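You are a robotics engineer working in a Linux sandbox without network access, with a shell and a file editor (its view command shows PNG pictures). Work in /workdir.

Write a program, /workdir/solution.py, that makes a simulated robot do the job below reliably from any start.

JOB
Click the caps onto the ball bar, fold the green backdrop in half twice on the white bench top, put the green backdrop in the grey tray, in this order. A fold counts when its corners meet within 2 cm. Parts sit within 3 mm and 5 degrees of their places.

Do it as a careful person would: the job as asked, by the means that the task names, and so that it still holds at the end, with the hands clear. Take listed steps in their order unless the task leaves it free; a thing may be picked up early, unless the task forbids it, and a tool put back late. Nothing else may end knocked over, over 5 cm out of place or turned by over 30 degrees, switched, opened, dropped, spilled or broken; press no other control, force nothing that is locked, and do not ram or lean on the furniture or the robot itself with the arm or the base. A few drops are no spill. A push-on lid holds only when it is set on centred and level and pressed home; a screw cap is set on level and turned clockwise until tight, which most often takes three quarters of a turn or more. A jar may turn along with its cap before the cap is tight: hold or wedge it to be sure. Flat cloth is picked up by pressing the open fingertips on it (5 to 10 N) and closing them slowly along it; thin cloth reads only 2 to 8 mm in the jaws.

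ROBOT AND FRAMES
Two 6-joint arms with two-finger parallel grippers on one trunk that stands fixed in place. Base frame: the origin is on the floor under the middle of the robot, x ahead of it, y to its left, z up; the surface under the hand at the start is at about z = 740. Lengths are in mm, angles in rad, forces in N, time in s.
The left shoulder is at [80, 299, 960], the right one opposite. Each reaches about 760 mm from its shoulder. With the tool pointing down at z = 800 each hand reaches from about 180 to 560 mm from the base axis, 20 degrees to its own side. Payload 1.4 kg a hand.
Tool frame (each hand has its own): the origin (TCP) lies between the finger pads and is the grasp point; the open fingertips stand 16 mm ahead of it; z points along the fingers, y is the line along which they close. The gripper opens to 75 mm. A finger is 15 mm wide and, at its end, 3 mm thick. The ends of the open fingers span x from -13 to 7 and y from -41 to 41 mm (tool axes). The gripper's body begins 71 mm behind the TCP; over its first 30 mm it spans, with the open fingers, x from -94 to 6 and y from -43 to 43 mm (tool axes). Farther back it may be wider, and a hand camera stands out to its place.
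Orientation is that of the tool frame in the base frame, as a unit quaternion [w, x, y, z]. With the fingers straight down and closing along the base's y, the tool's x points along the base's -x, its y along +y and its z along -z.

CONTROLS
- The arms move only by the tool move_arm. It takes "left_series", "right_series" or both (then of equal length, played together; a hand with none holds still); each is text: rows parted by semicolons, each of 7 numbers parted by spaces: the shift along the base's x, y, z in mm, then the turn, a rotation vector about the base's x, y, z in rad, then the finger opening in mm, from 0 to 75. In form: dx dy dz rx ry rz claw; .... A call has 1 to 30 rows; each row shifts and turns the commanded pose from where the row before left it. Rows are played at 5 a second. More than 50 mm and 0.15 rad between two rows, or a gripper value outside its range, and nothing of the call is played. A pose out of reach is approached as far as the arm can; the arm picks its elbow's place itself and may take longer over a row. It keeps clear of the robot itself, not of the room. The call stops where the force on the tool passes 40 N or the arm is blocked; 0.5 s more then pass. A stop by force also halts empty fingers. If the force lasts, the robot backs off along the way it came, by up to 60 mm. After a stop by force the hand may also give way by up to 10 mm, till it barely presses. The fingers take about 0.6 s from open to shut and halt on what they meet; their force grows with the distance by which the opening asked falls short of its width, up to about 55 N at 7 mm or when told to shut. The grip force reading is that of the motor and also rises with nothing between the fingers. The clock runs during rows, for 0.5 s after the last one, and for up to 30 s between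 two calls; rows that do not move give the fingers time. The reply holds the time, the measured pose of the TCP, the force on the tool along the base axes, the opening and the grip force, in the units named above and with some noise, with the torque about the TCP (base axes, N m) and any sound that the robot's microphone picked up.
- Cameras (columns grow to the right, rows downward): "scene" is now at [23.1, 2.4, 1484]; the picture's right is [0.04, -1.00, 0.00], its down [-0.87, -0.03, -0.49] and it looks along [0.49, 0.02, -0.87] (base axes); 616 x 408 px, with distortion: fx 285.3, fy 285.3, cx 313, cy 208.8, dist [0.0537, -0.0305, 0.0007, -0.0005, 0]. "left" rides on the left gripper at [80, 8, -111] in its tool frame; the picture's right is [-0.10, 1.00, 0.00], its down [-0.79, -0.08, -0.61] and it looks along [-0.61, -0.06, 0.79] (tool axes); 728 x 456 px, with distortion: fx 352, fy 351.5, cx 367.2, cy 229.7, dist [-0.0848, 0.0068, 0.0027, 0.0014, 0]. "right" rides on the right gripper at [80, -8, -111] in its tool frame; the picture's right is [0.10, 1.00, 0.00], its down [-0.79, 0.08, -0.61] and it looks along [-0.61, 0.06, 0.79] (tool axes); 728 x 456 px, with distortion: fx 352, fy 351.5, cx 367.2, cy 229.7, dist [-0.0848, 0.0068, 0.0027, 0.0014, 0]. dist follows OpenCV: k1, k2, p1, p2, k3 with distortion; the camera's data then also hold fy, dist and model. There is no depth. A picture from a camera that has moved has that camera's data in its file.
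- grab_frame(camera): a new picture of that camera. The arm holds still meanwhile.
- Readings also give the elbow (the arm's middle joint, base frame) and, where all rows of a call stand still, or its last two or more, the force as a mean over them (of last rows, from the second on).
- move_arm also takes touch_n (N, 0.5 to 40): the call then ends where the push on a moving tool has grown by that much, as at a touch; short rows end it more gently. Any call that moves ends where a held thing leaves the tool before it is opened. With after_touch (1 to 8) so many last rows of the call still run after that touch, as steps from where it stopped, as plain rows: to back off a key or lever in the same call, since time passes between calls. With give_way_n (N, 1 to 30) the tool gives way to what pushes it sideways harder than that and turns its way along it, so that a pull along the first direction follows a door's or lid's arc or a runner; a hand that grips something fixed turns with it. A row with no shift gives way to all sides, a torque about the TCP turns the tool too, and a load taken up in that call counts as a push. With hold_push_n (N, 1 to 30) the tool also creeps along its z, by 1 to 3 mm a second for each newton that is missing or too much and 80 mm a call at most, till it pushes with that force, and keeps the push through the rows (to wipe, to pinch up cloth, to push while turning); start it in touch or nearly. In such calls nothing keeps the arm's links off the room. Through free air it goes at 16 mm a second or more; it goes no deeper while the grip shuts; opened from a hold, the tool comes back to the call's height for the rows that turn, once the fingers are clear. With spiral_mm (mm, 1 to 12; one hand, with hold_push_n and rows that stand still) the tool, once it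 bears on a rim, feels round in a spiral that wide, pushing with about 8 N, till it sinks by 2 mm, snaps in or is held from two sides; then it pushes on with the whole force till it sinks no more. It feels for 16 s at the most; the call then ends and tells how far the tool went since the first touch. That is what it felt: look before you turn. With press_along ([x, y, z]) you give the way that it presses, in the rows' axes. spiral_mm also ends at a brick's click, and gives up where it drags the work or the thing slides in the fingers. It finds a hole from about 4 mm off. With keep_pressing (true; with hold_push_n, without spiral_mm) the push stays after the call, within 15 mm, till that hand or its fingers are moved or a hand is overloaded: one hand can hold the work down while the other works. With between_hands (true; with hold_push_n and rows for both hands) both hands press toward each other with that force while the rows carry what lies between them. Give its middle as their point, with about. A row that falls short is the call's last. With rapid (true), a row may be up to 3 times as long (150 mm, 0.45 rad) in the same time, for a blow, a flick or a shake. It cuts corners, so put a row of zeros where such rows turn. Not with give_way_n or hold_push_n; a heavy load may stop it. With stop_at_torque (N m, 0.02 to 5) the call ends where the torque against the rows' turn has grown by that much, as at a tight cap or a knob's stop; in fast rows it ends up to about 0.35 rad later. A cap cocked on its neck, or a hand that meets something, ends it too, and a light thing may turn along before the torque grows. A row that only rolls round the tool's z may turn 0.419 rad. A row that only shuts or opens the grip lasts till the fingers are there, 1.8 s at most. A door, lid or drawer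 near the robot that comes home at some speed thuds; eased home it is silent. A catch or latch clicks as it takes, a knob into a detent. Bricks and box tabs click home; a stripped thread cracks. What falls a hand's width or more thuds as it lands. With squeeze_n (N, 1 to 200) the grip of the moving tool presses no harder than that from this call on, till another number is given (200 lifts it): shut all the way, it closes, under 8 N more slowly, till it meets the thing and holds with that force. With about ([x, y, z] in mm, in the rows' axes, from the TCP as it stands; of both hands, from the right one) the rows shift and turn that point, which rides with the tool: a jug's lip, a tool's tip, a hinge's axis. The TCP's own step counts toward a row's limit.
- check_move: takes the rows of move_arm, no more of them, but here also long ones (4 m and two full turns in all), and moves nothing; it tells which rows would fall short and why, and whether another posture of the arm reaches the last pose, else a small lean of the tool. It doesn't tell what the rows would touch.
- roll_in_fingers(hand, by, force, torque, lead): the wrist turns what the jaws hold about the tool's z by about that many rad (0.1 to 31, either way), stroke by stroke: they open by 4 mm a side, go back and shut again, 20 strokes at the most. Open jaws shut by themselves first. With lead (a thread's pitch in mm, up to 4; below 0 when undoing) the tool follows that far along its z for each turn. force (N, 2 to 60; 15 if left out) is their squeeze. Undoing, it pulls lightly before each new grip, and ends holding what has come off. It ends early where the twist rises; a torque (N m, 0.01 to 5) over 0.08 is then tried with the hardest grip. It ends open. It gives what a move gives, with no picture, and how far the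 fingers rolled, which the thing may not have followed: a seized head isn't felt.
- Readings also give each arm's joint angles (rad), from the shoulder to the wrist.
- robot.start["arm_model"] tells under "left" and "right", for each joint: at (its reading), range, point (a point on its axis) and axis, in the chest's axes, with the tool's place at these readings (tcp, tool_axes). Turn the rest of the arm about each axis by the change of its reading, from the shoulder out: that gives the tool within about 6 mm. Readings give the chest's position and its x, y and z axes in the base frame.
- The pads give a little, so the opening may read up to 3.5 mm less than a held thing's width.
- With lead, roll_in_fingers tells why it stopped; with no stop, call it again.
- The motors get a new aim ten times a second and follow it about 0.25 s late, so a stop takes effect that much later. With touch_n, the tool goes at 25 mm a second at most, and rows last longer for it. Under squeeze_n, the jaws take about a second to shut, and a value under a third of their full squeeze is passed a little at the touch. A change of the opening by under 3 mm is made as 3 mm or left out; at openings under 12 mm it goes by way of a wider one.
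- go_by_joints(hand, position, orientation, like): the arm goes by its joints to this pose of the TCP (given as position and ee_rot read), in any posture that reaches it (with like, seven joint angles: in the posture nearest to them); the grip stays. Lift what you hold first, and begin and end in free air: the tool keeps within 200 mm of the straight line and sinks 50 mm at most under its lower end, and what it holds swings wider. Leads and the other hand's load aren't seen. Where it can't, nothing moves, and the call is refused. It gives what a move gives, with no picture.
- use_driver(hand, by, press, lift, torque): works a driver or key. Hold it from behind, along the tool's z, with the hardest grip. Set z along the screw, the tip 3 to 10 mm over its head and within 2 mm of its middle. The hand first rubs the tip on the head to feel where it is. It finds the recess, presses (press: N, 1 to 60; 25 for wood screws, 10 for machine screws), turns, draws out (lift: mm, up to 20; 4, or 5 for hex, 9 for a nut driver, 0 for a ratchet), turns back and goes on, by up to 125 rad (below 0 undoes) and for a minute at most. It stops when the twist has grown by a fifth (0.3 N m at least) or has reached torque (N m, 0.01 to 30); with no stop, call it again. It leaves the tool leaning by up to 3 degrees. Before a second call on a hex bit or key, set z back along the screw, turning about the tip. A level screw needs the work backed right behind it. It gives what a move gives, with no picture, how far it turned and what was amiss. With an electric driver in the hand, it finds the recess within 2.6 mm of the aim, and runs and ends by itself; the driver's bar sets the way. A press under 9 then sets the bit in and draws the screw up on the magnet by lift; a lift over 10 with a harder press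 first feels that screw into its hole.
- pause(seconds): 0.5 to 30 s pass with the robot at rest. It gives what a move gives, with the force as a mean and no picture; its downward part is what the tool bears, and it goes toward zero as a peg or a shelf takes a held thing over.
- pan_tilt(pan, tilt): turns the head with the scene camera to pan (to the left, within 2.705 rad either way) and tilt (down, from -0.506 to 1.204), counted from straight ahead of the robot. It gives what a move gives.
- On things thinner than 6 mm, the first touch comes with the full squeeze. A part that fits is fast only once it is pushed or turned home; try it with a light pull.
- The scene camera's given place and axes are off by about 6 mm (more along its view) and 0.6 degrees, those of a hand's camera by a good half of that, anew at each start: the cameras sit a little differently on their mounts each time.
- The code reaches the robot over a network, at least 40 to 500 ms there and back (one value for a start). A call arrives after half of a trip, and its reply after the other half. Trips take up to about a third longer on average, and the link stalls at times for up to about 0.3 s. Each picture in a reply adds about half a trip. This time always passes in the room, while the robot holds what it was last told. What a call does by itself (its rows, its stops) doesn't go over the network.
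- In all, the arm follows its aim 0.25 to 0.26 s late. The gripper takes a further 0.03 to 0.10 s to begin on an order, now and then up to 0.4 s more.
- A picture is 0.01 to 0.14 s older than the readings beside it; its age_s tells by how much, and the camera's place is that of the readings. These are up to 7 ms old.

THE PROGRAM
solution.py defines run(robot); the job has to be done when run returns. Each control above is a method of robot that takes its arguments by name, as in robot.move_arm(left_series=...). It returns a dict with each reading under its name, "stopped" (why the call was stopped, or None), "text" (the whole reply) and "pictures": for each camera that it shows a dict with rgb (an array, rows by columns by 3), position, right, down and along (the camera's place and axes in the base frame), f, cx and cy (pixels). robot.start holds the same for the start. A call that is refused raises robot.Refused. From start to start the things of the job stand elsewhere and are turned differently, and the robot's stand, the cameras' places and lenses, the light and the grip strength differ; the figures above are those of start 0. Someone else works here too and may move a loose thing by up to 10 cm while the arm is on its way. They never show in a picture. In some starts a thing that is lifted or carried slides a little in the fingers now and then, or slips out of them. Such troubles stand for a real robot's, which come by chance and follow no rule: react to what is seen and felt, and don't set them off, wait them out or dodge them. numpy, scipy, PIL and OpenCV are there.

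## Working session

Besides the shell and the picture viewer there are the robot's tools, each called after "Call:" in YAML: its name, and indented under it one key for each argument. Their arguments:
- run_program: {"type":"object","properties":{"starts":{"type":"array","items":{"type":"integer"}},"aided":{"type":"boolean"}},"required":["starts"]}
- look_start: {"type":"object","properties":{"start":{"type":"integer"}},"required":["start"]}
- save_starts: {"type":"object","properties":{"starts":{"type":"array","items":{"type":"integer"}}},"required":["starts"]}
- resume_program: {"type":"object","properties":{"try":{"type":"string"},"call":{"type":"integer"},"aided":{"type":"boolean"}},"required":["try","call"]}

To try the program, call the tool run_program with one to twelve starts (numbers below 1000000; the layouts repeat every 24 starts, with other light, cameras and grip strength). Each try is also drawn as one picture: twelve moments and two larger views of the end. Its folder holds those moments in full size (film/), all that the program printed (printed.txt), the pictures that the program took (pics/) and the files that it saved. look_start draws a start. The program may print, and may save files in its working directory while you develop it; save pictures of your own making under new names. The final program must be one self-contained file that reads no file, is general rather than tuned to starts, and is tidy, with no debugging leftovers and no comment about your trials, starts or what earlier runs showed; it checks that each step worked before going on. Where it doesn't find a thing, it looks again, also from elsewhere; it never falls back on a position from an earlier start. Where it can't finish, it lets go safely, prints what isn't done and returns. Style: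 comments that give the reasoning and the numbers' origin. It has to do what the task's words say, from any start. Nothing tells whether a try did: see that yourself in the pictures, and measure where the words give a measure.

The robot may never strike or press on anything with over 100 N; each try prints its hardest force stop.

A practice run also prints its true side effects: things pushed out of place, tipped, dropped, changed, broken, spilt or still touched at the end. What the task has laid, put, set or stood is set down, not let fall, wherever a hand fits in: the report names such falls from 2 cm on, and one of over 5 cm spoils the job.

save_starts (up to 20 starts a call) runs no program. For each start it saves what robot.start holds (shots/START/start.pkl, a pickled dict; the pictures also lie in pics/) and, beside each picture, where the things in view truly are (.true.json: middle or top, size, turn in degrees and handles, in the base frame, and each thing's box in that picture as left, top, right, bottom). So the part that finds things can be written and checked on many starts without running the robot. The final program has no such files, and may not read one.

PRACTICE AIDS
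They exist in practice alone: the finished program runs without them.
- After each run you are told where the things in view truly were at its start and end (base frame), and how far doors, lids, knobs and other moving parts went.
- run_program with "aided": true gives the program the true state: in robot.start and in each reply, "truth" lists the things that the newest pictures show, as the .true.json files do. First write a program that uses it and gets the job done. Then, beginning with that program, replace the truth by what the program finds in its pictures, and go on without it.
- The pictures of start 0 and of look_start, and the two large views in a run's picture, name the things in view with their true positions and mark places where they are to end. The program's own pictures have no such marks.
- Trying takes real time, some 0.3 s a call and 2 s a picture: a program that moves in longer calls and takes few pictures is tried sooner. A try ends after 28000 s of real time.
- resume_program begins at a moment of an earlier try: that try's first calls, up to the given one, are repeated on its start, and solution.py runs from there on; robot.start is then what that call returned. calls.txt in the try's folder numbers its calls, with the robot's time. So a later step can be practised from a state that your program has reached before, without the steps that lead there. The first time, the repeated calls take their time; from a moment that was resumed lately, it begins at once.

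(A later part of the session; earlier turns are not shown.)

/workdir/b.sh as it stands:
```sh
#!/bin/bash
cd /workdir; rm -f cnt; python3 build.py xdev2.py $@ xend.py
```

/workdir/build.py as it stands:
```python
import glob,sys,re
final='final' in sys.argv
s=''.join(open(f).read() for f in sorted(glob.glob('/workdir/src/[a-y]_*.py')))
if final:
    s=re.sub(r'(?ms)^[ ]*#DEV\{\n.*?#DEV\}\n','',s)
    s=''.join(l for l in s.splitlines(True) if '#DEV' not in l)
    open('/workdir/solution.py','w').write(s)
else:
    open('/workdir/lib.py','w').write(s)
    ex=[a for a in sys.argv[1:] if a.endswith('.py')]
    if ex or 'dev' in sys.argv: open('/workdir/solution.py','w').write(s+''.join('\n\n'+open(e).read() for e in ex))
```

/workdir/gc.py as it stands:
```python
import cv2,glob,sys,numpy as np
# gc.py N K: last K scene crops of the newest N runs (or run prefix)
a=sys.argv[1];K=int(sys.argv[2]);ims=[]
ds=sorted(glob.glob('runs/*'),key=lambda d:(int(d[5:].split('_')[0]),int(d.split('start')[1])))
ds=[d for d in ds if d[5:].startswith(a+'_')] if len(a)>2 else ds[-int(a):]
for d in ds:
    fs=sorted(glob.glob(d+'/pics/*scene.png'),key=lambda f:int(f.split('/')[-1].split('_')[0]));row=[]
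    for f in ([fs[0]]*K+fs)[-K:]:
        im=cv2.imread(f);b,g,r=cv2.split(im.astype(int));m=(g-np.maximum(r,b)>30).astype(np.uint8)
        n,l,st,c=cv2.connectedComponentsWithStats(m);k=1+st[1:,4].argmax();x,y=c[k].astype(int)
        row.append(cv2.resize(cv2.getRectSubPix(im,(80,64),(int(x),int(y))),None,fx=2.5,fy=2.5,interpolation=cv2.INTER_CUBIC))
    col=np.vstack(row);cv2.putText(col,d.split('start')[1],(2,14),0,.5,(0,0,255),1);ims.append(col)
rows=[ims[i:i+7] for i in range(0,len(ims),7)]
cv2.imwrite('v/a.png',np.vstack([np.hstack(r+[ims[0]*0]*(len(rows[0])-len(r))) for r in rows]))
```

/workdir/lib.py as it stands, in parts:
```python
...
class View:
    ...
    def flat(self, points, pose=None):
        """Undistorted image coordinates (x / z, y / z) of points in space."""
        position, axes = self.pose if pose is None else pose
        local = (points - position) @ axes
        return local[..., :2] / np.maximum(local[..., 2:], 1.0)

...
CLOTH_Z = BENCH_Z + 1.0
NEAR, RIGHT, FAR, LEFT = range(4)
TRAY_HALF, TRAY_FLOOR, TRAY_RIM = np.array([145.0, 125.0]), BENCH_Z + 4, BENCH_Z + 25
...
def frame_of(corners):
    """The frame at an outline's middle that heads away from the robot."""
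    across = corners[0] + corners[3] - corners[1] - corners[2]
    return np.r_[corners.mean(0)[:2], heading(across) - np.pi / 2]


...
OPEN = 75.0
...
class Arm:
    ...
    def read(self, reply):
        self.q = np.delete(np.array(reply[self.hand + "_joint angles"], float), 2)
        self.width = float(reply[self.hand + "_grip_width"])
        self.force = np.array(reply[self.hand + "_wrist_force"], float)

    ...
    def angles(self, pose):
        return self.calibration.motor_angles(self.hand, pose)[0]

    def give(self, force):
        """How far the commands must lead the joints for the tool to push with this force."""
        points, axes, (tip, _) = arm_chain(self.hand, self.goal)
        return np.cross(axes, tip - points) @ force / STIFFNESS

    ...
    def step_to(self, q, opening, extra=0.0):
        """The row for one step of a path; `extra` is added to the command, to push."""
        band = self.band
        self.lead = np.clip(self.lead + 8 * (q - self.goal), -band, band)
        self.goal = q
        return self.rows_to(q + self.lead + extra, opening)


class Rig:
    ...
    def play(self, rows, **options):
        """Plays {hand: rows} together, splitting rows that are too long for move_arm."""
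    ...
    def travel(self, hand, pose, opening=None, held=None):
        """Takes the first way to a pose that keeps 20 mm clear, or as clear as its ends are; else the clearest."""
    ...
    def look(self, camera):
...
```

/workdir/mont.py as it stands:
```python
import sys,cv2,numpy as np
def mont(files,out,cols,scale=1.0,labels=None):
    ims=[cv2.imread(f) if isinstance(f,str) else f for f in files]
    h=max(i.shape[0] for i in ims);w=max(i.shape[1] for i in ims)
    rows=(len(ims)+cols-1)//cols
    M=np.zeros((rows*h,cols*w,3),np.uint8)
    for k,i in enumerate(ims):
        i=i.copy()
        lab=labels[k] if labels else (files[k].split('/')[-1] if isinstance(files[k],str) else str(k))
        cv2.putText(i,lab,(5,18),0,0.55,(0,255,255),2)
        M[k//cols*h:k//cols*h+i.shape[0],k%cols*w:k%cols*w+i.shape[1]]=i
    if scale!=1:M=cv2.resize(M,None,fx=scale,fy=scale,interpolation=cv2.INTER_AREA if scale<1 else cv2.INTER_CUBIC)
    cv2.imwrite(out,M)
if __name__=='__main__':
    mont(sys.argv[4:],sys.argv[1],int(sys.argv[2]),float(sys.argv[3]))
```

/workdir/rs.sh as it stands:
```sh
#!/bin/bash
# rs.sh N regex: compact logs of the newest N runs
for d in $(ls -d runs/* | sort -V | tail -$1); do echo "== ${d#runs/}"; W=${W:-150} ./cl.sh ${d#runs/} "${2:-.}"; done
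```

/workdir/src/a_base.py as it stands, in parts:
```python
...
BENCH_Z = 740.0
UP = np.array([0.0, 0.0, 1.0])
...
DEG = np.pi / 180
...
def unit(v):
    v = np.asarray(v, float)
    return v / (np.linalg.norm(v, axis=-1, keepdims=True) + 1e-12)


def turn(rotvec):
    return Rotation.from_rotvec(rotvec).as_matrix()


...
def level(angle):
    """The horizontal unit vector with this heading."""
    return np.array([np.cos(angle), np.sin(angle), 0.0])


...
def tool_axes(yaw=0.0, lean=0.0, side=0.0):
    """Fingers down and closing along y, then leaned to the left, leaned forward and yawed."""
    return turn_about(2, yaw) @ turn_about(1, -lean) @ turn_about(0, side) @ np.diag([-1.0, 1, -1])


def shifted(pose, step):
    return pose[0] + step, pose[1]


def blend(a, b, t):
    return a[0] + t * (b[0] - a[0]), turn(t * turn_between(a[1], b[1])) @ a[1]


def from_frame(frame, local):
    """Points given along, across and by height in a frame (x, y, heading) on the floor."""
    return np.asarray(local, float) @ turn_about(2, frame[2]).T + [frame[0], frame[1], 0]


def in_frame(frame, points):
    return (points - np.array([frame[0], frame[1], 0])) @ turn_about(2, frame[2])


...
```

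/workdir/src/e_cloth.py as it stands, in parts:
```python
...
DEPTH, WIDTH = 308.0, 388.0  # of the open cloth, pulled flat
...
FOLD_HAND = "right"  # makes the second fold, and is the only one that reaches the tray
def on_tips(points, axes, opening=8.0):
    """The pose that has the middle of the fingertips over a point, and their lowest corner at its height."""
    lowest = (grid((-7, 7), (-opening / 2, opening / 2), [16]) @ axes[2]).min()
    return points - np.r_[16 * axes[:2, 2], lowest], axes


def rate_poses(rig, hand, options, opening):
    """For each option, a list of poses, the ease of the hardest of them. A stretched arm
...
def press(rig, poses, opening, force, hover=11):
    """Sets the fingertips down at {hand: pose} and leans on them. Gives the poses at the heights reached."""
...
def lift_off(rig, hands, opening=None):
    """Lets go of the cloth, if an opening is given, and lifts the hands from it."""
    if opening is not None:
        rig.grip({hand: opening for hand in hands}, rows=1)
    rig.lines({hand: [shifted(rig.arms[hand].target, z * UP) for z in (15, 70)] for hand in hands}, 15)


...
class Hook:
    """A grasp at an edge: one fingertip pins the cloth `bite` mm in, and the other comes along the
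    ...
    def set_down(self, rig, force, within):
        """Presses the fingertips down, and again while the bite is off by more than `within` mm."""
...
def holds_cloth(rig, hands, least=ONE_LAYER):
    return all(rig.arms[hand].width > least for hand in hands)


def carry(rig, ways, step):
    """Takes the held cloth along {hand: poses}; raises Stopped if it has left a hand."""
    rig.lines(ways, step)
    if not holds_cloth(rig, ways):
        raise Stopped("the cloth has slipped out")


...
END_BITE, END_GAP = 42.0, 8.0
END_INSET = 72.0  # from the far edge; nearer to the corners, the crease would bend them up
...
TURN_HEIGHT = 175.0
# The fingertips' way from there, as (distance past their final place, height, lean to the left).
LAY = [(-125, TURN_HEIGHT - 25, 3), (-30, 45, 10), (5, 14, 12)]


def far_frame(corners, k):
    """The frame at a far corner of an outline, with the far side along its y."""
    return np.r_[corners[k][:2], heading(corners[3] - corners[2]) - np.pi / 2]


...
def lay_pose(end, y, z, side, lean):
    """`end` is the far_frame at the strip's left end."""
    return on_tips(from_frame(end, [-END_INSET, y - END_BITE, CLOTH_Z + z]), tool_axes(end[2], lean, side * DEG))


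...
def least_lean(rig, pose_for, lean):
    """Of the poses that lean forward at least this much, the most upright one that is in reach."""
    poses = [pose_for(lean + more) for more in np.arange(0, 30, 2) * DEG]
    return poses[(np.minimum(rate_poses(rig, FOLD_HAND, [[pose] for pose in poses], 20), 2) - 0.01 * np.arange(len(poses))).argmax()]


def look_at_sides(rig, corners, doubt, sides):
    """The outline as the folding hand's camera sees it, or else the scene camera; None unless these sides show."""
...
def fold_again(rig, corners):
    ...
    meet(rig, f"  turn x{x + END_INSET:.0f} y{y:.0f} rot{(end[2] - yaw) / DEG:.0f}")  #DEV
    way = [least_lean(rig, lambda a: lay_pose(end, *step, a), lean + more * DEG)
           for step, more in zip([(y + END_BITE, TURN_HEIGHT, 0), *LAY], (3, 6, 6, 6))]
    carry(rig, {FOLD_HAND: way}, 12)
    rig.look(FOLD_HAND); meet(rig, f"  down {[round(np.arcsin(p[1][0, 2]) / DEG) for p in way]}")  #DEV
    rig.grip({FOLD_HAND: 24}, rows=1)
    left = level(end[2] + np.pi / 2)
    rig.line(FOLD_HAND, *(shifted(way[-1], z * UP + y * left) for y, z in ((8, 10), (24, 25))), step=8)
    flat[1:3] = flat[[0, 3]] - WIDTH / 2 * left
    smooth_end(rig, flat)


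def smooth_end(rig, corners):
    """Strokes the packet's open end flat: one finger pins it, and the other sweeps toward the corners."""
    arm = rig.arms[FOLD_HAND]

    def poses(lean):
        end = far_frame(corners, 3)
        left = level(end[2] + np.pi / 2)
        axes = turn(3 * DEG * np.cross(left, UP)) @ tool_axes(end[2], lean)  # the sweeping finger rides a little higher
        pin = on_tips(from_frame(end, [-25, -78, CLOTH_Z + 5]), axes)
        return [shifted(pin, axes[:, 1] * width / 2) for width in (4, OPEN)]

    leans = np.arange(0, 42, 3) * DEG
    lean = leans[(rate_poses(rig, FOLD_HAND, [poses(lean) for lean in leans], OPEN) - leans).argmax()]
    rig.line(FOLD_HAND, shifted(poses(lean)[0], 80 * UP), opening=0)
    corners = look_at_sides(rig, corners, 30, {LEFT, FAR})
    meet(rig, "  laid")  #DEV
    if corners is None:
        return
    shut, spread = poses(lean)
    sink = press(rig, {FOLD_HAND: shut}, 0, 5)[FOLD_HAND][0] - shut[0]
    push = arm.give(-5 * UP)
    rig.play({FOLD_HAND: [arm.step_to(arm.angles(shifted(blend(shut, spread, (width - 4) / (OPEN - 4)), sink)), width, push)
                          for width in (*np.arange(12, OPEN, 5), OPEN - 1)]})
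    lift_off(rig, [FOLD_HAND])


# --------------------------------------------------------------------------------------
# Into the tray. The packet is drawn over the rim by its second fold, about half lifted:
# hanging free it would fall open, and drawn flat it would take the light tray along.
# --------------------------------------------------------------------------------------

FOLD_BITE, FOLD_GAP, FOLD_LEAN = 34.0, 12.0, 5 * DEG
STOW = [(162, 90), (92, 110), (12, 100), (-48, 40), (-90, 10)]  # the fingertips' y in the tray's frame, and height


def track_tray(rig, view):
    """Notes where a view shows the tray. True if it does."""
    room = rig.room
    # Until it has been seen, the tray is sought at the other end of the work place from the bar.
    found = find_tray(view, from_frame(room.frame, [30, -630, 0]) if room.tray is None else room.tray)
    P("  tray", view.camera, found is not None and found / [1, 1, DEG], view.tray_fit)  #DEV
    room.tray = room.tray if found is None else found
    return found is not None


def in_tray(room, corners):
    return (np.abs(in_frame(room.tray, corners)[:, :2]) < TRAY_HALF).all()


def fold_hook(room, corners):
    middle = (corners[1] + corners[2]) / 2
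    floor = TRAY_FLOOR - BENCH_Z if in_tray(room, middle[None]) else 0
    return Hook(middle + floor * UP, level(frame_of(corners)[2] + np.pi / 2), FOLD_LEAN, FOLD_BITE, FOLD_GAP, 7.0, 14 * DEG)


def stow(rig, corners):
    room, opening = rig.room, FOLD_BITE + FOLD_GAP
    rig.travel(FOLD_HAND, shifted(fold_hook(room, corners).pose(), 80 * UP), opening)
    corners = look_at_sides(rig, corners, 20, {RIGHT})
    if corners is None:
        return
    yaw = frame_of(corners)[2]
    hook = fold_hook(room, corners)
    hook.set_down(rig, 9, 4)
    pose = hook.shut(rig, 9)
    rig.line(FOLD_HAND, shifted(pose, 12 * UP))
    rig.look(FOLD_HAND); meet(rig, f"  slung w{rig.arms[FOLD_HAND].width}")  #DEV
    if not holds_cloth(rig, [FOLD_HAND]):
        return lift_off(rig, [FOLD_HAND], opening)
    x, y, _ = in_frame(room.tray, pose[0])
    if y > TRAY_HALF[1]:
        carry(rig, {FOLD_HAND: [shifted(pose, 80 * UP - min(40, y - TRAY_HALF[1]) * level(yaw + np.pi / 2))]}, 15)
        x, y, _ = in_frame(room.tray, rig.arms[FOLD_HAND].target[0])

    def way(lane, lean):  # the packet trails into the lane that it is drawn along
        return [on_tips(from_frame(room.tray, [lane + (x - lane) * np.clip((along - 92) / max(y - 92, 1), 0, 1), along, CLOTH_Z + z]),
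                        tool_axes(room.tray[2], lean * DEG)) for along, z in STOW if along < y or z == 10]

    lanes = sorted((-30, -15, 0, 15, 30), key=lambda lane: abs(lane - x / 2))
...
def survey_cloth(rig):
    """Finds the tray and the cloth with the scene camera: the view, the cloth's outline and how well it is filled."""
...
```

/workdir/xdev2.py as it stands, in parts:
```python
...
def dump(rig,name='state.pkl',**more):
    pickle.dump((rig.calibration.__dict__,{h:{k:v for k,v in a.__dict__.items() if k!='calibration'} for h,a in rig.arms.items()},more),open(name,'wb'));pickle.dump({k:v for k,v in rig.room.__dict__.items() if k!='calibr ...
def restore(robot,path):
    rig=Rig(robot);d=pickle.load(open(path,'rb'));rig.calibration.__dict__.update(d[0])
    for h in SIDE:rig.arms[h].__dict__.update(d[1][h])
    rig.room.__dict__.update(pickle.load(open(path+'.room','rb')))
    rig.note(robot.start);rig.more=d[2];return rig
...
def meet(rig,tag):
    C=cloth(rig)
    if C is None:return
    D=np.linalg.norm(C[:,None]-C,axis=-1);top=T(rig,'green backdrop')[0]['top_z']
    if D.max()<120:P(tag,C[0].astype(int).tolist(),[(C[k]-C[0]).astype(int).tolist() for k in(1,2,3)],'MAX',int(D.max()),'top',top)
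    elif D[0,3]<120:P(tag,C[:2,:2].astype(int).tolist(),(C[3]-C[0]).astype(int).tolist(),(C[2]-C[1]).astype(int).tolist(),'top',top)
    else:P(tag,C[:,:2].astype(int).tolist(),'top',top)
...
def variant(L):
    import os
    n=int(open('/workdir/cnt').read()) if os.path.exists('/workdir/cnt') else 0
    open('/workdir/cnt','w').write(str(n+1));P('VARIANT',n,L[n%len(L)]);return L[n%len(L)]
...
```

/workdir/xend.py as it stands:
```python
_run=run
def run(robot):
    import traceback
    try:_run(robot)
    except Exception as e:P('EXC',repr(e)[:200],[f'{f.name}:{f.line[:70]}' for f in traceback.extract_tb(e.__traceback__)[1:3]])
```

```bash
cd /workdir; cp -r src src_bak_0845
python3 - <<'E'
import re
s=open('src/e_cloth.py').read()
a=s.index("    flat[1:3] = flat[[0, 3]] - WIDTH / 2 * left\n"); b=s.index("# ----",a)
s=s[:a]+'''    lift_off(rig, [FOLD_HAND])


# The grasp leaves the flap's end turned back. It is stroked out toward the far corner, then twice
# toward the near one: (the pin's distance from the far edge and from the open end, the stroke's slant).
STROKES = [(25, 78, 0), (59, 105, 45), (99, 65, 45)]


def stroke(rig, corners, depth, back, slant):
    """Strokes the packet flat: one finger pins it, and the other sweeps away from it as the grip opens."""
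    arm, end = rig.arms[FOLD_HAND], far_frame(corners, 3)
    yaw = end[2] + slant * DEG

    def poses(lean):
        axes = turn(-3 * DEG * level(yaw)) @ tool_axes(yaw, lean)  # the sweeping finger rides a little higher
        pin = on_tips(from_frame(end, [-depth, -back, corners[3][2] + 5]), axes)
        return [shifted(pin, axes[:, 1] * width / 2) for width in (4, OPEN)]

    leans = np.arange(0, 42, 3) * DEG
    shut, spread = poses(leans[(rate_poses(rig, FOLD_HAND, [poses(lean) for lean in leans], OPEN) - leans).argmax()])
    rig.travel(FOLD_HAND, shifted(shut, 50 * UP), 0)
    sink = press(rig, {FOLD_HAND: shut}, 0, 5, hover=14)[FOLD_HAND][0] - shut[0]
    push = arm.give(-5 * UP)
    rig.play({FOLD_HAND: [arm.step_to(arm.angles(shifted(blend(shut, spread, (width - 4) / (OPEN - 4)), sink)), width, push)
                          for width in (*np.arange(12, OPEN, 5), OPEN - 1)]})
    lift_off(rig, [FOLD_HAND])


'''+s[b:]
a=s.index("FOLD_BITE, FOLD_GAP, FOLD_LEAN"); b=s.index("def track_tray")
s=s[:a]+'''FOLD_BITE, FOLD_GAP, FOLD_LEAN, FOLD_INSET = 40.0, 12.0, 5 * DEG, 77.0
STOW_SIDE = -35
STOW = [(162, 90, 1), (92, 110, 1), (12, 100, 1), (-48, 40, 1), (-75, 12, 0.33)]  # the fingertips' y in the tray's frame, and height


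'''+s[b:]
a=s.index("def fold_hook"); b=s.index("# ----",a)
s=s[:a]+'''def fold_hook(room, corners):
    edge = corners[2] + FOLD_INSET * unit(corners[1] - corners[2])
    floor = TRAY_FLOOR - BENCH_Z if in_tray(room, edge[None]) else 0
    return Hook(edge + floor * UP, level(frame_of(corners)[2] + np.pi / 2), FOLD_LEAN, FOLD_BITE, FOLD_GAP, 4.5, 12 * DEG)


def stow(rig, corners):
    room, opening = rig.room, FOLD_BITE + FOLD_GAP
    rig.travel(FOLD_HAND, shifted(fold_hook(room, corners).pose(), 80 * UP), opening)
    corners = look_at_sides(rig, corners, 20, {RIGHT})
    if corners is None:
        return
    hook = fold_hook(room, corners)
    hook.set_down(rig, 14, 3)
    pose = hook.shut(rig, 14)
    rig.look(FOLD_HAND); meet(rig, f"  slung w{rig.arms[FOLD_HAND].width}")  #DEV
    if not holds_cloth(rig, [FOLD_HAND]):
        return lift_off(rig, [FOLD_HAND], opening)
    x, y, _ = in_frame(room.tray, hook.pin)
    way = []
    for along, z, share in [(y - 3, 20, 0.5), (y - 40, 80, 1)] + [step for step in STOW if step[0] < y - 50]:
        tips = from_frame(room.tray, [x / 2 * (1 + np.clip((along - 92) / max(y - 92, 1), 0, 1)), along, CLOTH_Z + z])
        way.append(least_lean(rig, lambda a: on_tips(tips, tool_axes(room.tray[2], a, share * STOW_SIDE * DEG)), FOLD_LEAN))
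    carry(rig, {FOLD_HAND: way[:2]}, 15); rig.look(FOLD_HAND); meet(rig, f"  up {[round(np.arcsin(p[1][0, 2]) / DEG) for p in way]}"); way = way[2:]  #DEV
    carry(rig, {FOLD_HAND: way}, 15)
    lift_off(rig, [FOLD_HAND], 26)


'''+s[b:]
s=s.replace("LAY = [(-125, TURN_HEIGHT - 25, 3), (-30, 45, 10), (5, 14, 12)]","LAY = [(-125, TURN_HEIGHT - 25, 3), (-30, 45, 10), (5, 14, 12)]\nAIM_X = 0.0")
s=s.replace("[-END_INSET, y - END_BITE, CLOTH_Z + z]","[AIM_X - END_INSET, y - END_BITE, CLOTH_Z + z]")
open('src/e_cloth.py','w').write(s)
E
cat > x82.py <<'E'
STR={4:'155_start4/state2.pkl',1:'155_start1/state1.pkl',8:'155_start8/state1.pkl',3:'155_start3/state1.pkl'}
def run(robot):
    S,kw=variant(VAR);globals().update(kw)
    rig=restore(robot,'/workdir/runs/'+STR[S])
    view,corners,fill=survey_cloth(rig)
    fold_again(rig,corners)
    for k,s in enumerate(STROKES):
        view,corners,fill=survey_cloth(rig);meet(rig,f'  s{k}');stroke(rig,corners,*s)
    view,corners,fill=survey_cloth(rig);meet(rig,'  BENCH');dump(rig,'packet.pkl')
    if kw.get('NOSTOW'):return
    stow(rig,corners)
    view,corners,fill=survey_cloth(rig);meet(rig,'  TRAY')
E
cat > xv.py <<'E'
def K(h,aim,side=12,**k):return dict(TURN_HEIGHT=h,LAY=[(-125,h-25,side/4),(-30,45,side*.8),(aim,14,side)],AIM_X=4,**k)
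VAR=[(4,K(185,8)),(1,K(185,8)),(8,K(185,8)),(3,K(185,8))]
E
./b.sh x82.py xv.py; grep -n "def tool_axes" -A12 src/a_base.py; grep -n "def level" -A4 src/a_base.py; cat cl.sh
```

```text
50:def tool_axes(yaw=0.0, lean=0.0, side=0.0):
51-    """Fingers down and closing along y, then leaned to the left, leaned forward and yawed."""
52-    return turn_about(2, yaw) @ turn_about(1, -lean) @ turn_about(0, side) @ np.diag([-1.0, 1, -1])
53-
54-
55-def shifted(pose, step):
56-    return pose[0] + step, pose[1]
57-
58-
59-def blend(a, b, t):
60-    return a[0] + t * (b[0] - a[0]), turn(t * turn_between(a[1], b[1])) @ a[1]
61-
62-
41:def level(angle):
42-    """The horizontal unit vector with this heading."""
43-    return np.array([np.cos(angle), np.sin(angle), 0.0])
44-
45-
#!/bin/bash
# cl.sh run [regex]: compact log
grep -E "${2:-.}" runs/$1/log.txt | grep -vE "  (half|over t|at t|laid t|inspect|above|grip)|'taken'" | sed -E 's/np.float(64|32)//g; s/array//g; s/ +/ /g;s/([0-9]\.[0-9])[0-9]{3,}/\1/g; s/([0-9])\.0?([], ])/\1\2/g' | cut -c1-${W:-200}
```

```bash
cd /workdir; sed -i 's/axes = turn(-3 \* DEG \* level(yaw))/axes = turn(3 * DEG * level(yaw))/' src/e_cloth.py; ./b.sh x82.py xv.py
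```

```text
(no output)
```

Call:
resume_program:
  try: "155_start4"
  call: 116
  aided: true

```text
start 4: the program ran to its end; ended at 330 s after 79 calls; force stops 0; side effects: none; picture: runs/181_start4/film.png
truly, at the start (base frame, mm): sphere cap middle [381.0, 436.0, 759.0], turned -113.0 degrees; sphere cap middle [459.0, 395.0, 759.0], turned 19.0 degrees; sphere cap middle [662.0, 305.0, 759.0], turned 58.0 degrees; sphere cap middle [773.0, 303.0, 759.0], turned 151.0 degrees; green backdrop middle [551.0, 37.0, 741.0], its own corners [[384.0, 213.0, 741.0], [413.0, -165.0, 741.0], [720.0, -139.0, 741.0], [687.0, 237.0, 742.0]], 99% lying open; white bench top top [598.0, -295.0, 740.0], turned -90.0 degrees; tray top [534.0, -341.0, 744.0], turned -90.0 degrees; ball bar middle [483.0, 290.0, 771.0], turned -90.0 degrees
truly, at the end (base frame, mm): sphere cap middle [381.0, 436.0, 759.0], turned -113.0 degrees; sphere cap middle [459.0, 395.0, 759.0], turned 19.0 degrees; sphere cap middle [662.0, 305.0, 759.0], turned 58.0 degrees; sphere cap middle [773.0, 303.0, 759.0], turned 151.0 degrees; green backdrop middle [503.0, -335.0, 748.0], its own corners [[582.0, -242.0, 745.0], [586.0, -264.0, 756.0], [584.0, -252.0, 751.0], [583.0, -249.0, 748.0]], 26% lying open; white bench top top [598.0, -295.0, 740.0], turned -90.0 degrees; tray top [534.0, -341.0, 744.0], turned -90.0 degrees; ball bar middle [483.0, 290.0, 771.0], turned -90.0 degrees; grey tray middle [534.0, -341.0, 752.0], turned -90.0 degrees
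```

Call:
resume_program:
  try: "155_start1"
  call: 101
  aided: true

```text
start 1: the program ran to its end; ended at 360 s after 85 calls; force stops 0; side effects: none; picture: runs/182_start1/film.png
truly, at the start (base frame, mm): sphere cap middle [388.0, 440.0, 759.0], turned -104.0 degrees; sphere cap middle [473.0, 442.0, 759.0], turned -176.0 degrees; sphere cap middle [641.0, 232.0, 759.0], turned 90.0 degrees; sphere cap middle [644.0, 425.0, 759.0], turned -149.0 degrees; green backdrop middle [479.0, 13.0, 741.0], its own corners [[302.0, 180.0, 741.0], [352.0, -196.0, 741.0], [657.0, -154.0, 741.0], [604.0, 221.0, 742.0]], 99% lying open; white bench top top [548.0, -295.0, 740.0], turned -90.0 degrees; tray top [464.0, -370.0, 744.0], turned -88.0 degrees; ball bar middle [433.0, 290.0, 771.0], turned -90.0 degrees; grey tray middle [464.0, -370.0, 752.0], turned -88.0 degrees
truly, at the end (base frame, mm): sphere cap middle [388.0, 440.0, 759.0], turned -104.0 degrees; sphere cap middle [473.0, 442.0, 759.0], turned -176.0 degrees; sphere cap middle [641.0, 232.0, 759.0], turned 90.0 degrees; sphere cap middle [644.0, 425.0, 759.0], turned -149.0 degrees; green backdrop middle [458.0, -365.0, 748.0], its own corners [[533.0, -272.0, 745.0], [532.0, -282.0, 754.0], [529.0, -271.0, 751.0], [534.0, -275.0, 747.0]], 26% lying open; white bench top top [548.0, -295.0, 740.0], turned -90.0 degrees; tray top [464.0, -370.0, 744.0], turned -88.0 degrees; ball bar middle [433.0, 290.0, 771.0], turned -90.0 degrees; grey tray middle [464.0, -370.0, 752.0], turned -88.0 degrees
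```

Call:
resume_program:
  try: "155_start8"
  call: 97
  aided: true

```text
start 8: the program ran to its end; ended at 351 s after 77 calls; force stops 0; side effects: none; picture: runs/183_start8/film.png
truly, at the start (base frame, mm): sphere cap middle [396.0, 356.0, 759.0], turned -61.0 degrees; sphere cap middle [517.0, 349.0, 759.0], turned 155.0 degrees; sphere cap middle [564.0, 278.0, 759.0], turned 156.0 degrees; sphere cap middle [723.0, 272.0, 759.0], turned 1.0 degrees; green backdrop middle [544.0, -51.0, 741.0], its own corners [[375.0, 124.0, 741.0], [408.0, -254.0, 741.0], [714.0, -226.0, 741.0], [679.0, 150.0, 742.0]], 99% lying open; white bench top top [648.0, -395.0, 740.0], turned -90.0 degrees; tray top [537.0, -461.0, 744.0], turned -85.0 degrees; ball bar middle [533.0, 190.0, 771.0], turned -90.0 degrees
truly, at the end (base frame, mm): sphere cap middle [396.0, 356.0, 759.0], turned -61.0 degrees; sphere cap middle [517.0, 349.0, 759.0], turned 155.0 degrees; sphere cap middle [564.0, 278.0, 759.0], turned 156.0 degrees; sphere cap middle [723.0, 272.0, 759.0], turned 1.0 degrees; green backdrop middle [529.0, -456.0, 748.0], its own corners [[587.0, -347.0, 745.0], [593.0, -368.0, 756.0], [590.0, -357.0, 750.0], [589.0, -359.0, 748.0]], 25% lying open; white bench top top [648.0, -395.0, 740.0], turned -90.0 degrees; tray top [537.0, -461.0, 744.0], turned -85.0 degrees; ball bar middle [533.0, 190.0, 771.0], turned -90.0 degrees; red reject bin middle [110.0, 561.0, 1010.0], turned 0.0 degrees
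```

Call:
resume_program:
  try: "155_start3"
  call: 95
  aided: true

```text
start 3: the program ran to its end; ended at 312 s after 76 calls; force stops 0; side effects: none; picture: runs/184_start3/film.png
truly, at the start (base frame, mm): sphere cap middle [516.0, 562.0, 759.0], turned -4.0 degrees; sphere cap middle [274.0, 516.0, 759.0], turned 90.0 degrees; sphere cap middle [376.0, 471.0, 759.0], turned 172.0 degrees; sphere cap middle [659.0, 474.0, 759.0], turned 48.0 degrees; green backdrop middle [440.0, 135.0, 741.0], its own corners [[278.0, 316.0, 741.0], [296.0, -63.0, 741.0], [604.0, -47.0, 741.0], [582.0, 331.0, 742.0]], 98% lying open; white bench top top [548.0, -195.0, 740.0], turned -90.0 degrees; tray top [536.0, -239.0, 744.0], turned -91.0 degrees; ball bar middle [433.0, 390.0, 771.0], turned -90.0 degrees; grey tray middle [536.0, -239.0, 752.0], turned -91.0 degrees
truly, at the end (base frame, mm): sphere cap middle [516.0, 562.0, 759.0], turned -4.0 degrees; sphere cap middle [274.0, 516.0, 759.0], turned 90.0 degrees; sphere cap middle [376.0, 471.0, 759.0], turned 172.0 degrees; sphere cap middle [659.0, 474.0, 759.0], turned 48.0 degrees; green backdrop middle [477.0, -241.0, 748.0], its own corners [[556.0, -149.0, 745.0], [557.0, -162.0, 752.0], [557.0, -151.0, 750.0], [556.0, -159.0, 747.0]], 26% lying open; white bench top top [548.0, -195.0, 740.0], turned -90.0 degrees; tray top [536.0, -239.0, 744.0], turned -91.0 degrees; hexagon post middle [401.0, -446.0, 776.0], turned -90.0 degrees; hexagon post middle [459.0, -446.0, 776.0], turned -90.0 degrees; ball bar middle [433.0, 390.0, 771.0], turned -90.0 degrees; hexagon post middle [517.0, -446.0, 776.0], turned -90.0 degrees; grey tray middle [536.0, -239.0, 752.0],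 turned -91.0 degrees; hexagon post middle [401.0, -504.0, 776.0], turned -90.0 degrees; hexagon post middle [459.0, -504.0, 776.0], turned -90.0 degrees; hexagon post middle [575.0, -446.0, 776.0], turned -90.0 degrees; hexagon post middle [517.0, -504.0, 776.0], turned -90.0 degrees
```

```bash
cd /workdir; ./rs.sh 4 "hooked|turn|down| s[0-9]|BENCH|slung| up|TRAY|EXC|REPLY"; python3 gc.py 4 5
```

```text
== 181_start4
 hooked L0 draw52 r10 miss0.7 w2.9 [[507, 212], [486, -161]] [1, -4, 2] [5, 3, 4] top 792.0
 turn x-9 y-241 rot2 [[510, 71], [487, -204]] [1, -4, 2] [5, 4, 1] top 944.0
 down [3, 6, 6, 5] [509, 74, 741] [[-10, -74, 8], [-9, -75, 15], [1, -4, 2]] MAX 77 top 774.0
 s0 [509, 74, 741] [[1, -16, 15], [-1, -2, 14], [1, -4, 2]] MAX 21 top 766.0
 s1 [523, 53, 741] [[1, -14, 10], [-2, 1, 6], [0, -4, 2]] MAX 17 top 765.0
 s2 [533, 41, 741] [[1, -14, 10], [-2, 1, 6], [0, -4, 2]] MAX 17 top 764.0
 BENCH [547, 29, 741] [[1, -13, 10], [-2, 1, 6], [0, -4, 2]] MAX 16 top 763.0
 slung w8.6 [546, 25, 741] [[1, -14, 10], [-2, 0, 6], [0, -4, 2]] MAX 17 top 776.0
 up [7, 14, 12, 9, 4, 4, 5] [566, -37, 741] [[1, -11, 9], [-2, 1, 5], [0, -4, 2]] MAX 14 top 856.0
 TRAY [582, -242, 745] [[4, -22, 11], [2, -10, 6], [1, -7, 3]] MAX 24 top 767.0
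== 182_start1
 hooked L0 draw29 r10 miss-1 w4.8 [[493, 198], [468, -171]] [-1, -3, 2] [5, 5, 3] top 785.0
 turn x-9 y-251 rot3 [[496, 84], [470, -192]] [0, -3, 2] [3, 5, 3] top 938.0
 down [3, 6, 6, 6] [493, 90, 741] [[-9, -66, 16], [-7, -60, 19], [0, -2, 2]] MAX 68 top 765.0
 s0 [494, 87, 741] [[-2, -12, 10], [-6, 0, 7], [0, -3, 2]] MAX 15 top 763.0
 s1 [502, 68, 741] [[-1, -12, 9], [-5, 1, 7], [0, -3, 2]] MAX 15 top 763.0
 s2 [514, 57, 741] [[-2, -12, 9], [-6, 1, 7], [-1, -3, 2]] MAX 15 top 763.0
 BENCH [521, 48, 741] [[-2, -11, 9], [-5, 1, 7], [-1, -3, 2]] MAX 14 top 763.0
 slung w10.6 [517, 40, 741] [[-2, -11, 9], [-6, 1, 7], [-1, -3, 2]] MAX 14 top 768.0
 up [5, 5, 5, 5, 5, 5, 5] [524, -18, 741] [[-3, -11, 9], [-5, 1, 6], [0, -3, 2]] MAX 14 top 841.0
 TRAY [533, -272, 745] [[-1, -10, 9], [-4, 1, 6], [1, -3, 2]] MAX 13 top 765.0
== 183_start8
 hooked L0 draw30 r10 miss-1 w3.5 [[548, 117], [516, -253]] [0, -3, 3] [7, 1, 6] top 783.0
 turn x-9 y-244 rot2 [[548, -1], [517, -278]] [0, -3, 3] [10, 4, 4] top 943.0
 down [3, 6, 6, 6] [548, 1, 741] [[-9, -69, 7], [-7, -67, 13], [0, -3, 3]] MAX 69 top 771.0
 s0 [548, 1, 741] [[1, -12, 14], [0, 0, 10], [0, -3, 3]] MAX 18 top 771.0
 s1 [555, -16, 741] [[1, -12, 11], [0, 1, 6], [0, -3, 3]] MAX 16 top 765.0
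 s2 [565, -29, 741] [[1, -11, 11], [0, 1, 6], [0, -2, 3]] MAX 15 top 765.0
 BENCH [573, -40, 741] [[2, -10, 11], [1, 1, 6], [0, -3, 3]] MAX 15 top 761.0
 slung w9.7 [557, -44, 741] [[2, -10, 11], [0, 1, 6], [0, -3, 3]] MAX 15 top 766.0
 up [6, 7, 7, 7, 7, 7, 6] [560, -97, 741] [[3, -11, 11], [0, 0, 5], [1, -3, 3]] MAX 15 top 843.0
 TRAY [587, -347, 745] [[6, -21, 11], [3, -10, 5], [2, -12, 3]] MAX 24 top 767.0
== 184_start3
 hooked L8 draw78 r10 miss0.9 w3 [[560, 287], [434, -63]] [-1, -3, 2] [2, -1, 6] top 785.0
 turn x-7 y-243 rot2 [[515, 125], [411, -131]] [-1, -3, 2] [2, 1, 6] top 945.0
 down [11, 14, 16, 16] [519, 135, 741] [[-35, -69, 13], [-37, -69, 20], [-2, -3, 2]] MAX 80 top 776.0
 s0 [519, 135, 741] [[-6, -11, 22], [2, 4, 6], [-2, -3, 2]] MAX 25 top 767.0
 s1 [523, 116, 741] [[-1, -7, 8], [2, 5, 3], [-2, -3, 2]] MAX 13 top 768.0
 s2 [530, 100, 741] [[-2, -5, 7], [2, 5, 5], [-2, -2, 2]] MAX 10 top 775.0
 BENCH [535, 88, 741] [[-1, -6, 7], [2, 5, 4], [-2, -3, 2]] MAX 11 top 761.0
 slung w3.8 [530, 84, 741] [[-1, -9, 7], [1, 4, 5], [-1, -3, 2]] MAX 13 top 768.0
 up [5, 17, 12, 4, 4, 5] [532, 36, 741] [[0, -9, 7], [0, 4, 5], [-1, -4, 2]] MAX 13 top 854.0
 TRAY [556, -149, 745] [[1, -13, 7], [1, -2, 5], [0, -10, 2]] MAX 14 top 769.0
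```

```bash
cd /workdir; cat rc.sh; for r in 181_start4 182_start1 183_start8 184_start3; do echo $r $(grep -n "scene" runs/$r/calls.txt | tail -3 | cut -c1-40 | tr '\n' '|'); done
```

```text
#!/bin/bash
# resume call numbers for each survey of a run
python3 - <<F
import re
calls=[l.split() for l in open('/workdir/runs/$1/calls.txt')]
for i,l in enumerate(l for l in open('/workdir/runs/$1/log.txt') if l.startswith('survey') and 'set(' not in l and '{' not in l):
    t=float(l.split()[1]);c=[c for c in calls if float(c[1])>=t-.06 and c[3]=='grab_frame'];print('state',i,l.split()[1:3],'call',c[0][0])
F
181_start4
182_start1
183_start8
184_start3
```

View /workdir/v/a.png

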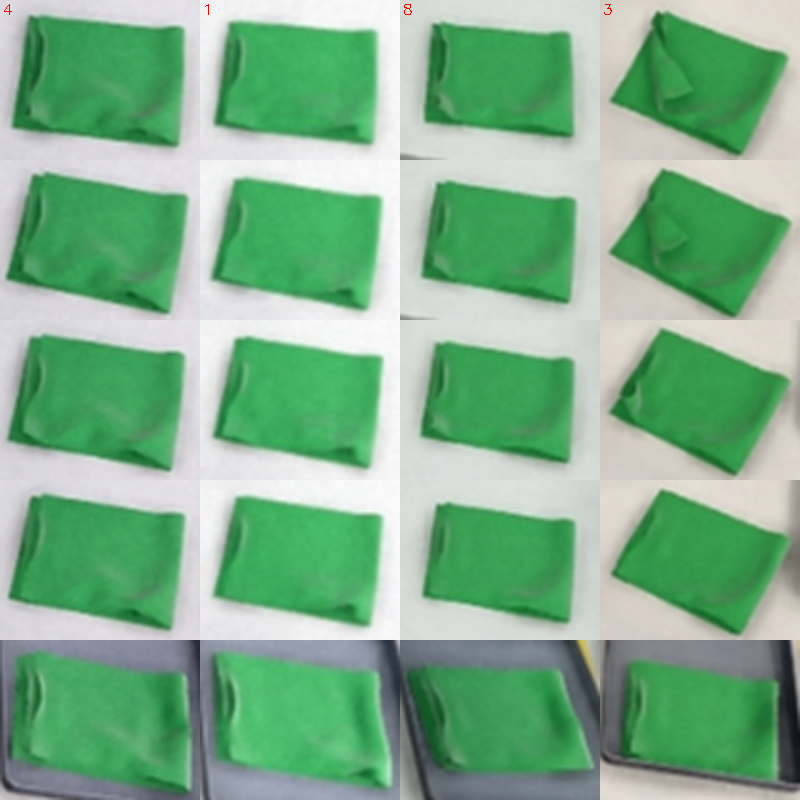

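```bash
cd /workdir; tail -4 runs/183_start8/calls.txt | cut -c1-120; cat > pc.sh <<'E'
#!/bin/bash
# pc.sh RUN...: call number of the last scene look before the transfer (harness x82)
for r in "$@"; do python3 - <<F
import glob
n=sorted(int(f.split('/')[-1].split('_')[0]) for f in glob.glob('/workdir/runs/$r/pics/*scene.png'))
c=[l.split() for l in open('/workdir/runs/$r/calls.txt')]
g=[(i,l) for i,l in enumerate(c) if 'grab_frame' in l]
print('$r',n,[l[0] for i,l in g][-8:])
F
done
E
chmod +x pc.sh; ./pc.sh 181_start4 182_start1 183_start8 184_start3; ls runs/183_start8/pics | grep png | tail -8
```

```text
171 345.5 s move_arm
172 345.9 s check_move
173 350.7 s move_arm
174 351.1 s grab_frame
181_start4 [142, 144, 169, 182, 195, 208, 227] ['141', '153', '165', '177', '180', '187', '189', '195']
182_start1 [128, 130, 161, 174, 187, 200, 221] ['131', '143', '155', '167', '170', '177', '179', '186']
183_start8 [123, 125, 150, 163, 176, 187, 208] ['121', '133', '145', '155', '158', '165', '167', '174']
184_start3 [118, 120, 142, 155, 168, 181, 201] ['117', '129', '141', '153', '156', '163', '165', '171']
150_scene.png
163_scene.png
176_scene.png
187_scene.png
190_right.png
198_right.png
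200_right.png
208_scene.png
```

```bash
cd /workdir
cat > x83.py <<'E'
PK={4:'181_start4',1:'182_start1',8:'183_start8',3:'184_start3'}
_carry=carry
def carry(rig,ways,step):
    if not globals().get('TRACE') or len(ways['right'])<3:return _carry(rig,ways,step)
    for p in ways['right']:
        _carry(rig,{'right':[p]},step);rig.look('right');rig.look('scene');meet(rig,f"   at {(in_frame(rig.room.tray,p[0])-[0,0,757]).round()} w{rig.arms['right'].width}")
def run(robot):
    S,kw=variant(VAR);globals().update(kw)
    rig=restore(robot,f'/workdir/runs/{PK[S]}/packet.pkl')
    view,corners,fill=survey_cloth(rig)
    stow(rig,corners)
    view,corners,fill=survey_cloth(rig);meet(rig,'  TRAY')
E
cat > xv.py <<'E'
VAR=[(8,dict(TRACE=1))]
E
./b.sh x83.py xv.py
```

```text
(no output)
```

Call:
resume_program:
  try: "183_start8"
  call: 155
  aided: true

```text
start 8: the program ran to its end; ended at 361 s after 33 calls; force stops 0; side effects: none; picture: runs/185_start8/film.png
truly, at the start (base frame, mm): sphere cap middle [396.0, 356.0, 759.0], turned -61.0 degrees; sphere cap middle [517.0, 349.0, 759.0], turned 155.0 degrees; sphere cap middle [564.0, 278.0, 759.0], turned 156.0 degrees; sphere cap middle [723.0, 272.0, 759.0], turned 1.0 degrees; green backdrop middle [544.0, -51.0, 741.0], its own corners [[375.0, 124.0, 741.0], [408.0, -254.0, 741.0], [714.0, -226.0, 741.0], [679.0, 150.0, 742.0]], 99% lying open; white bench top top [648.0, -395.0, 740.0], turned -90.0 degrees; tray top [537.0, -461.0, 744.0], turned -85.0 degrees; ball bar middle [533.0, 190.0, 771.0], turned -90.0 degrees
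truly, at the end (base frame, mm): sphere cap middle [396.0, 356.0, 759.0], turned -61.0 degrees; sphere cap middle [517.0, 349.0, 759.0], turned 155.0 degrees; sphere cap middle [564.0, 278.0, 759.0], turned 156.0 degrees; sphere cap middle [723.0, 272.0, 759.0], turned 1.0 degrees; green backdrop middle [533.0, -455.0, 748.0], its own corners [[593.0, -352.0, 745.0], [596.0, -365.0, 756.0], [593.0, -354.0, 751.0], [593.0, -357.0, 748.0]], 25% lying open; white bench top top [648.0, -395.0, 740.0], turned -90.0 degrees; tray top [537.0, -461.0, 744.0], turned -85.0 degrees; ball bar middle [533.0, 190.0, 771.0], turned -90.0 degrees; red reject bin middle [110.0, 561.0, 1010.0], turned 0.0 degrees
```

```bash
cd /workdir; ./rs.sh 1 "slung| up| at |TRAY|EXC|REPLY"; d=$(ls -d runs/* | sort -V | tail -1); python3 mont.py v/a.png 3 0.55 $(ls $d/pics/*right.png | sort -V | tail -6)
```

```text
== 185_start8
 slung w10 [561, -48, 741] [[2, -11, 11], [0, 0, 6], [0, -3, 3]] MAX 15 top 766.0
 up [6, 7, 7, 7, 7, 7, 6] [563, -100, 741] [[2, -11, 11], [0, 1, 6], [0, -3, 3]] MAX 15 top 840.0
 at [ -9 171 90] w8.1 [567, -170, 741] [[3, -10, 11], [1, 1, 6], [1, -3, 3]] MAX 15 top 844.0
 at [ -7 101 110] w8.1 [578, -255, 741] [[3, -10, 10], [0, 1, 6], [1, -3, 3]] MAX 14 top 864.0
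 at [ -7 21 100] w8.1 [587, -311, 746] [[2, -6, 33], [0, 4, 14], [0, 1, 13]] MAX 33 top 858.0
 at [ -7 -39 40] w8.1 [589, -341, 745] [[2, -13, 11], [0, -2, 6], [0, -5, 3]] MAX 17 top 798.0
 at [ -7 -72 13] w8.1 [593, -358, 745] [[3, -14, 11], [1, -2, 6], [1, -5, 3]] MAX 18 top 772.0
 TRAY [593, -352, 745] [[3, -13, 11], [0, -2, 6], [0, -5, 3]] MAX 17 top 767.0
```

View /workdir/v/a.png

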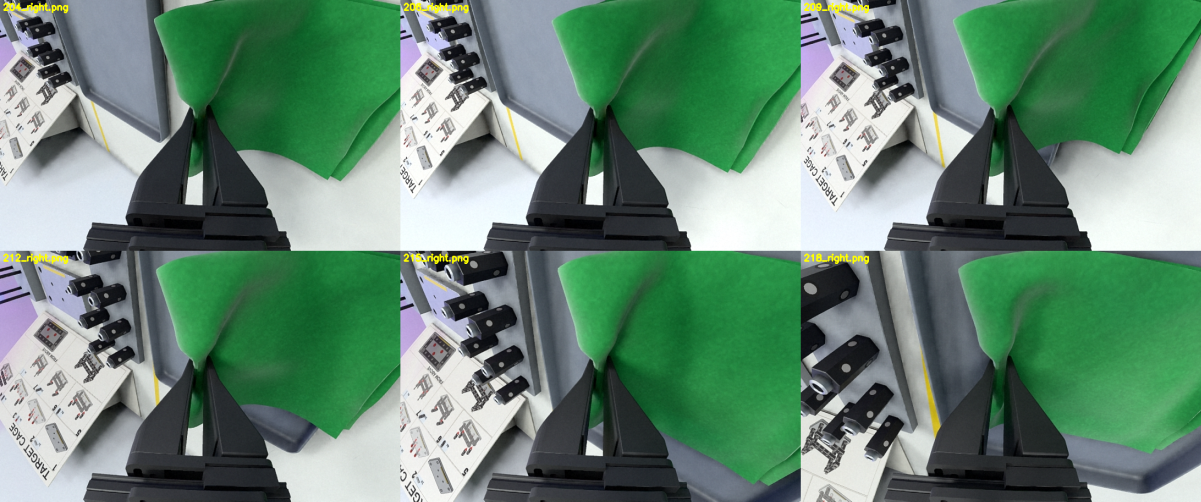

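```bash
cd /workdir; cat > xv.py <<'E'
A=dict(TRACE=1,STOW=[(170,140,.5),(150,200,0),(115,200,0),(95,175,0),(25,115,.5),(-50,35,.7),(-80,12,.33)])
VAR=[(8,A),(4,A)]
E
./b.sh x83.py xv.py
```

```text
(no output)
```

Call:
resume_program:
  try: "183_start8"
  call: 155
  aided: true

```text
start 8: the program ran to its end; ended at 369 s after 40 calls; force stops 0; side effects: none; picture: runs/186_start8/film.png
truly, at the start (base frame, mm): sphere cap middle [396.0, 356.0, 759.0], turned -61.0 degrees; sphere cap middle [517.0, 349.0, 759.0], turned 155.0 degrees; sphere cap middle [564.0, 278.0, 759.0], turned 156.0 degrees; sphere cap middle [723.0, 272.0, 759.0], turned 1.0 degrees; green backdrop middle [544.0, -51.0, 741.0], its own corners [[375.0, 124.0, 741.0], [408.0, -254.0, 741.0], [714.0, -226.0, 741.0], [679.0, 150.0, 742.0]], 99% lying open; white bench top top [648.0, -395.0, 740.0], turned -90.0 degrees; tray top [537.0, -461.0, 744.0], turned -85.0 degrees; ball bar middle [533.0, 190.0, 771.0], turned -90.0 degrees
truly, at the end (base frame, mm): sphere cap middle [396.0, 356.0, 759.0], turned -61.0 degrees; sphere cap middle [517.0, 349.0, 759.0], turned 155.0 degrees; sphere cap middle [564.0, 278.0, 759.0], turned 156.0 degrees; sphere cap middle [723.0, 272.0, 759.0], turned 1.0 degrees; green backdrop middle [530.0, -463.0, 748.0], its own corners [[581.0, -354.0, 745.0], [593.0, -372.0, 755.0], [592.0, -362.0, 750.0], [583.0, -361.0, 748.0]], 26% lying open; white bench top top [648.0, -395.0, 740.0], turned -90.0 degrees; tray top [537.0, -461.0, 744.0], turned -85.0 degrees; ball bar middle [533.0, 190.0, 771.0], turned -90.0 degrees; red reject bin middle [110.0, 561.0, 1010.0], turned 0.0 degrees
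```

Call:
resume_program:
  try: "181_start4"
  call: 177
  aided: true

```text
start 4: the program ran to its end; ended at 340 s after 38 calls; force stops 0; side effects: none; picture: runs/187_start4/film.png
truly, at the start (base frame, mm): sphere cap middle [381.0, 436.0, 759.0], turned -113.0 degrees; sphere cap middle [459.0, 395.0, 759.0], turned 19.0 degrees; sphere cap middle [662.0, 305.0, 759.0], turned 58.0 degrees; sphere cap middle [773.0, 303.0, 759.0], turned 151.0 degrees; green backdrop middle [551.0, 37.0, 741.0], its own corners [[384.0, 213.0, 741.0], [413.0, -165.0, 741.0], [720.0, -139.0, 741.0], [687.0, 237.0, 742.0]], 99% lying open; white bench top top [598.0, -295.0, 740.0], turned -90.0 degrees; tray top [534.0, -341.0, 744.0], turned -90.0 degrees; ball bar middle [483.0, 290.0, 771.0], turned -90.0 degrees
truly, at the end (base frame, mm): sphere cap middle [381.0, 436.0, 759.0], turned -113.0 degrees; sphere cap middle [459.0, 395.0, 759.0], turned 19.0 degrees; sphere cap middle [662.0, 305.0, 759.0], turned 58.0 degrees; sphere cap middle [773.0, 303.0, 759.0], turned 151.0 degrees; green backdrop middle [501.0, -341.0, 748.0], its own corners [[576.0, -250.0, 745.0], [572.0, -256.0, 755.0], [567.0, -242.0, 751.0], [574.0, -250.0, 747.0]], 26% lying open; white bench top top [598.0, -295.0, 740.0], turned -90.0 degrees; tray top [534.0, -341.0, 744.0], turned -90.0 degrees; ball bar middle [483.0, 290.0, 771.0], turned -90.0 degrees; grey tray middle [534.0, -341.0, 752.0], turned -90.0 degrees
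```

```bash
cd /workdir; ./rs.sh 2 "slung| up| at |TRAY|EXC|REPLY"; d=$(ls -d runs/* | sort -V | tail -1); python3 mont.py v/a.png 4 0.42 $(ls $d/pics/*right.png | sort -V | tail -8)
```

```text
== 186_start8
 slung w10 [548, -43, 741] [[3, -10, 11], [0, 1, 6], [0, -3, 3]] MAX 15 top 764.0
 up [6, 7, 6, 7, 9, 7, 6, 7, 6] [553, -95, 741] [[3, -10, 11], [0, 1, 5], [1, -3, 3]] MAX 15 top 842.0
 at [-10 175 141] w8.9 [575, -214, 741] [[2, -10, 5], [0, 1, 3], [0, -3, 2]] MAX 11 top 893.0
 at [-10 150 201] w8.6 [576, -324, 744] [[15, 50, 51], [12, 44, 33], [-10, 34, 17]] MAX 72 top 954.0
 at [ -9 115 201] w8.6 [583, -327, 742] [[19, 15, 51], [16, 10, 33], [2, 4, 20]] MAX 56 top 952.0
 at [ -8 95 176] w8.6 [583, -319, 741] [[15, 0, 27], [11, 4, 11], [0, 3, 6]] MAX 30 top 926.0
 at [ -7 30 116] w8.9 [582, -314, 745] [[4, 14, 15], [6, 11, -2], [-2, 3, 2]] MAX 20 top 870.0
 at [ -7 -43 36] w8.9 [581, -336, 756] [[11, -14, 0], [9, -3, -1], [0, -4, -2]] MAX 17 top 790.0
 at [ -7 -77 13] w8.9 [582, -356, 745] [[12, -19, 11], [10, -7, 6], [1, -7, 3]] MAX 25 top 774.0
 TRAY [581, -354, 745] [[12, -18, 10], [11, -8, 5], [2, -7, 3]] MAX 23 top 771.0
== 187_start4
 slung w9.8 [542, 20, 741] [[2, -14, 10], [-2, 0, 6], [0, -4, 2]] MAX 17 top 765.0
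 up [5, 14, 11, 11, 11, 9, 5, 5, 5] [562, -38, 741] [[0, -14, 10], [-3, 1, 6], [0, -4, 2]] MAX 17 top 847.0
 at [-54 175 141] w8.6 [576, -120, 741] [[-2, -10, 6], [-3, 2, 3], [-1, -4, 2]] MAX 12 top 902.0
 at [-49 150 201] w8.4 [571, -214, 773] [[7, 48, 27], [4, 44, 9], [2, 11, 8]] MAX 55 top 960.0
 at [-41 115 201] w8.4 [575, -248, 772] [[10, 45, 28], [7, 41, 10], [2, 16, 7]] MAX 53 top 959.0
 at [-35 95 176] w8.4 [570, -253, 745] [[16, 34, 28], [12, 43, 15], [-1, 0, 5]] MAX 47 top 932.0
 at [-33 30 116] w8.6 [578, -240, 745] [[6, 33, 26], [2, 47, 12], [-2, 2, 3]] MAX 48 top 868.0
 at [-33 -43 36] w8.6 [577, -236, 745] [[-5, -1, 10], [-9, 13, 6], [-1, 1, 2]] MAX 16 top 793.0
 at [-33 -77 13] w8.6 [576, -255, 745] [[-4, -5, 10], [-9, 9, 6], [-2, 1, 2]] MAX 15 top 771.0
 TRAY [576, -250, 745] [[-4, -6, 10], [-9, 8, 6], [-2, 0, 2]] MAX 15 top 762.0
```

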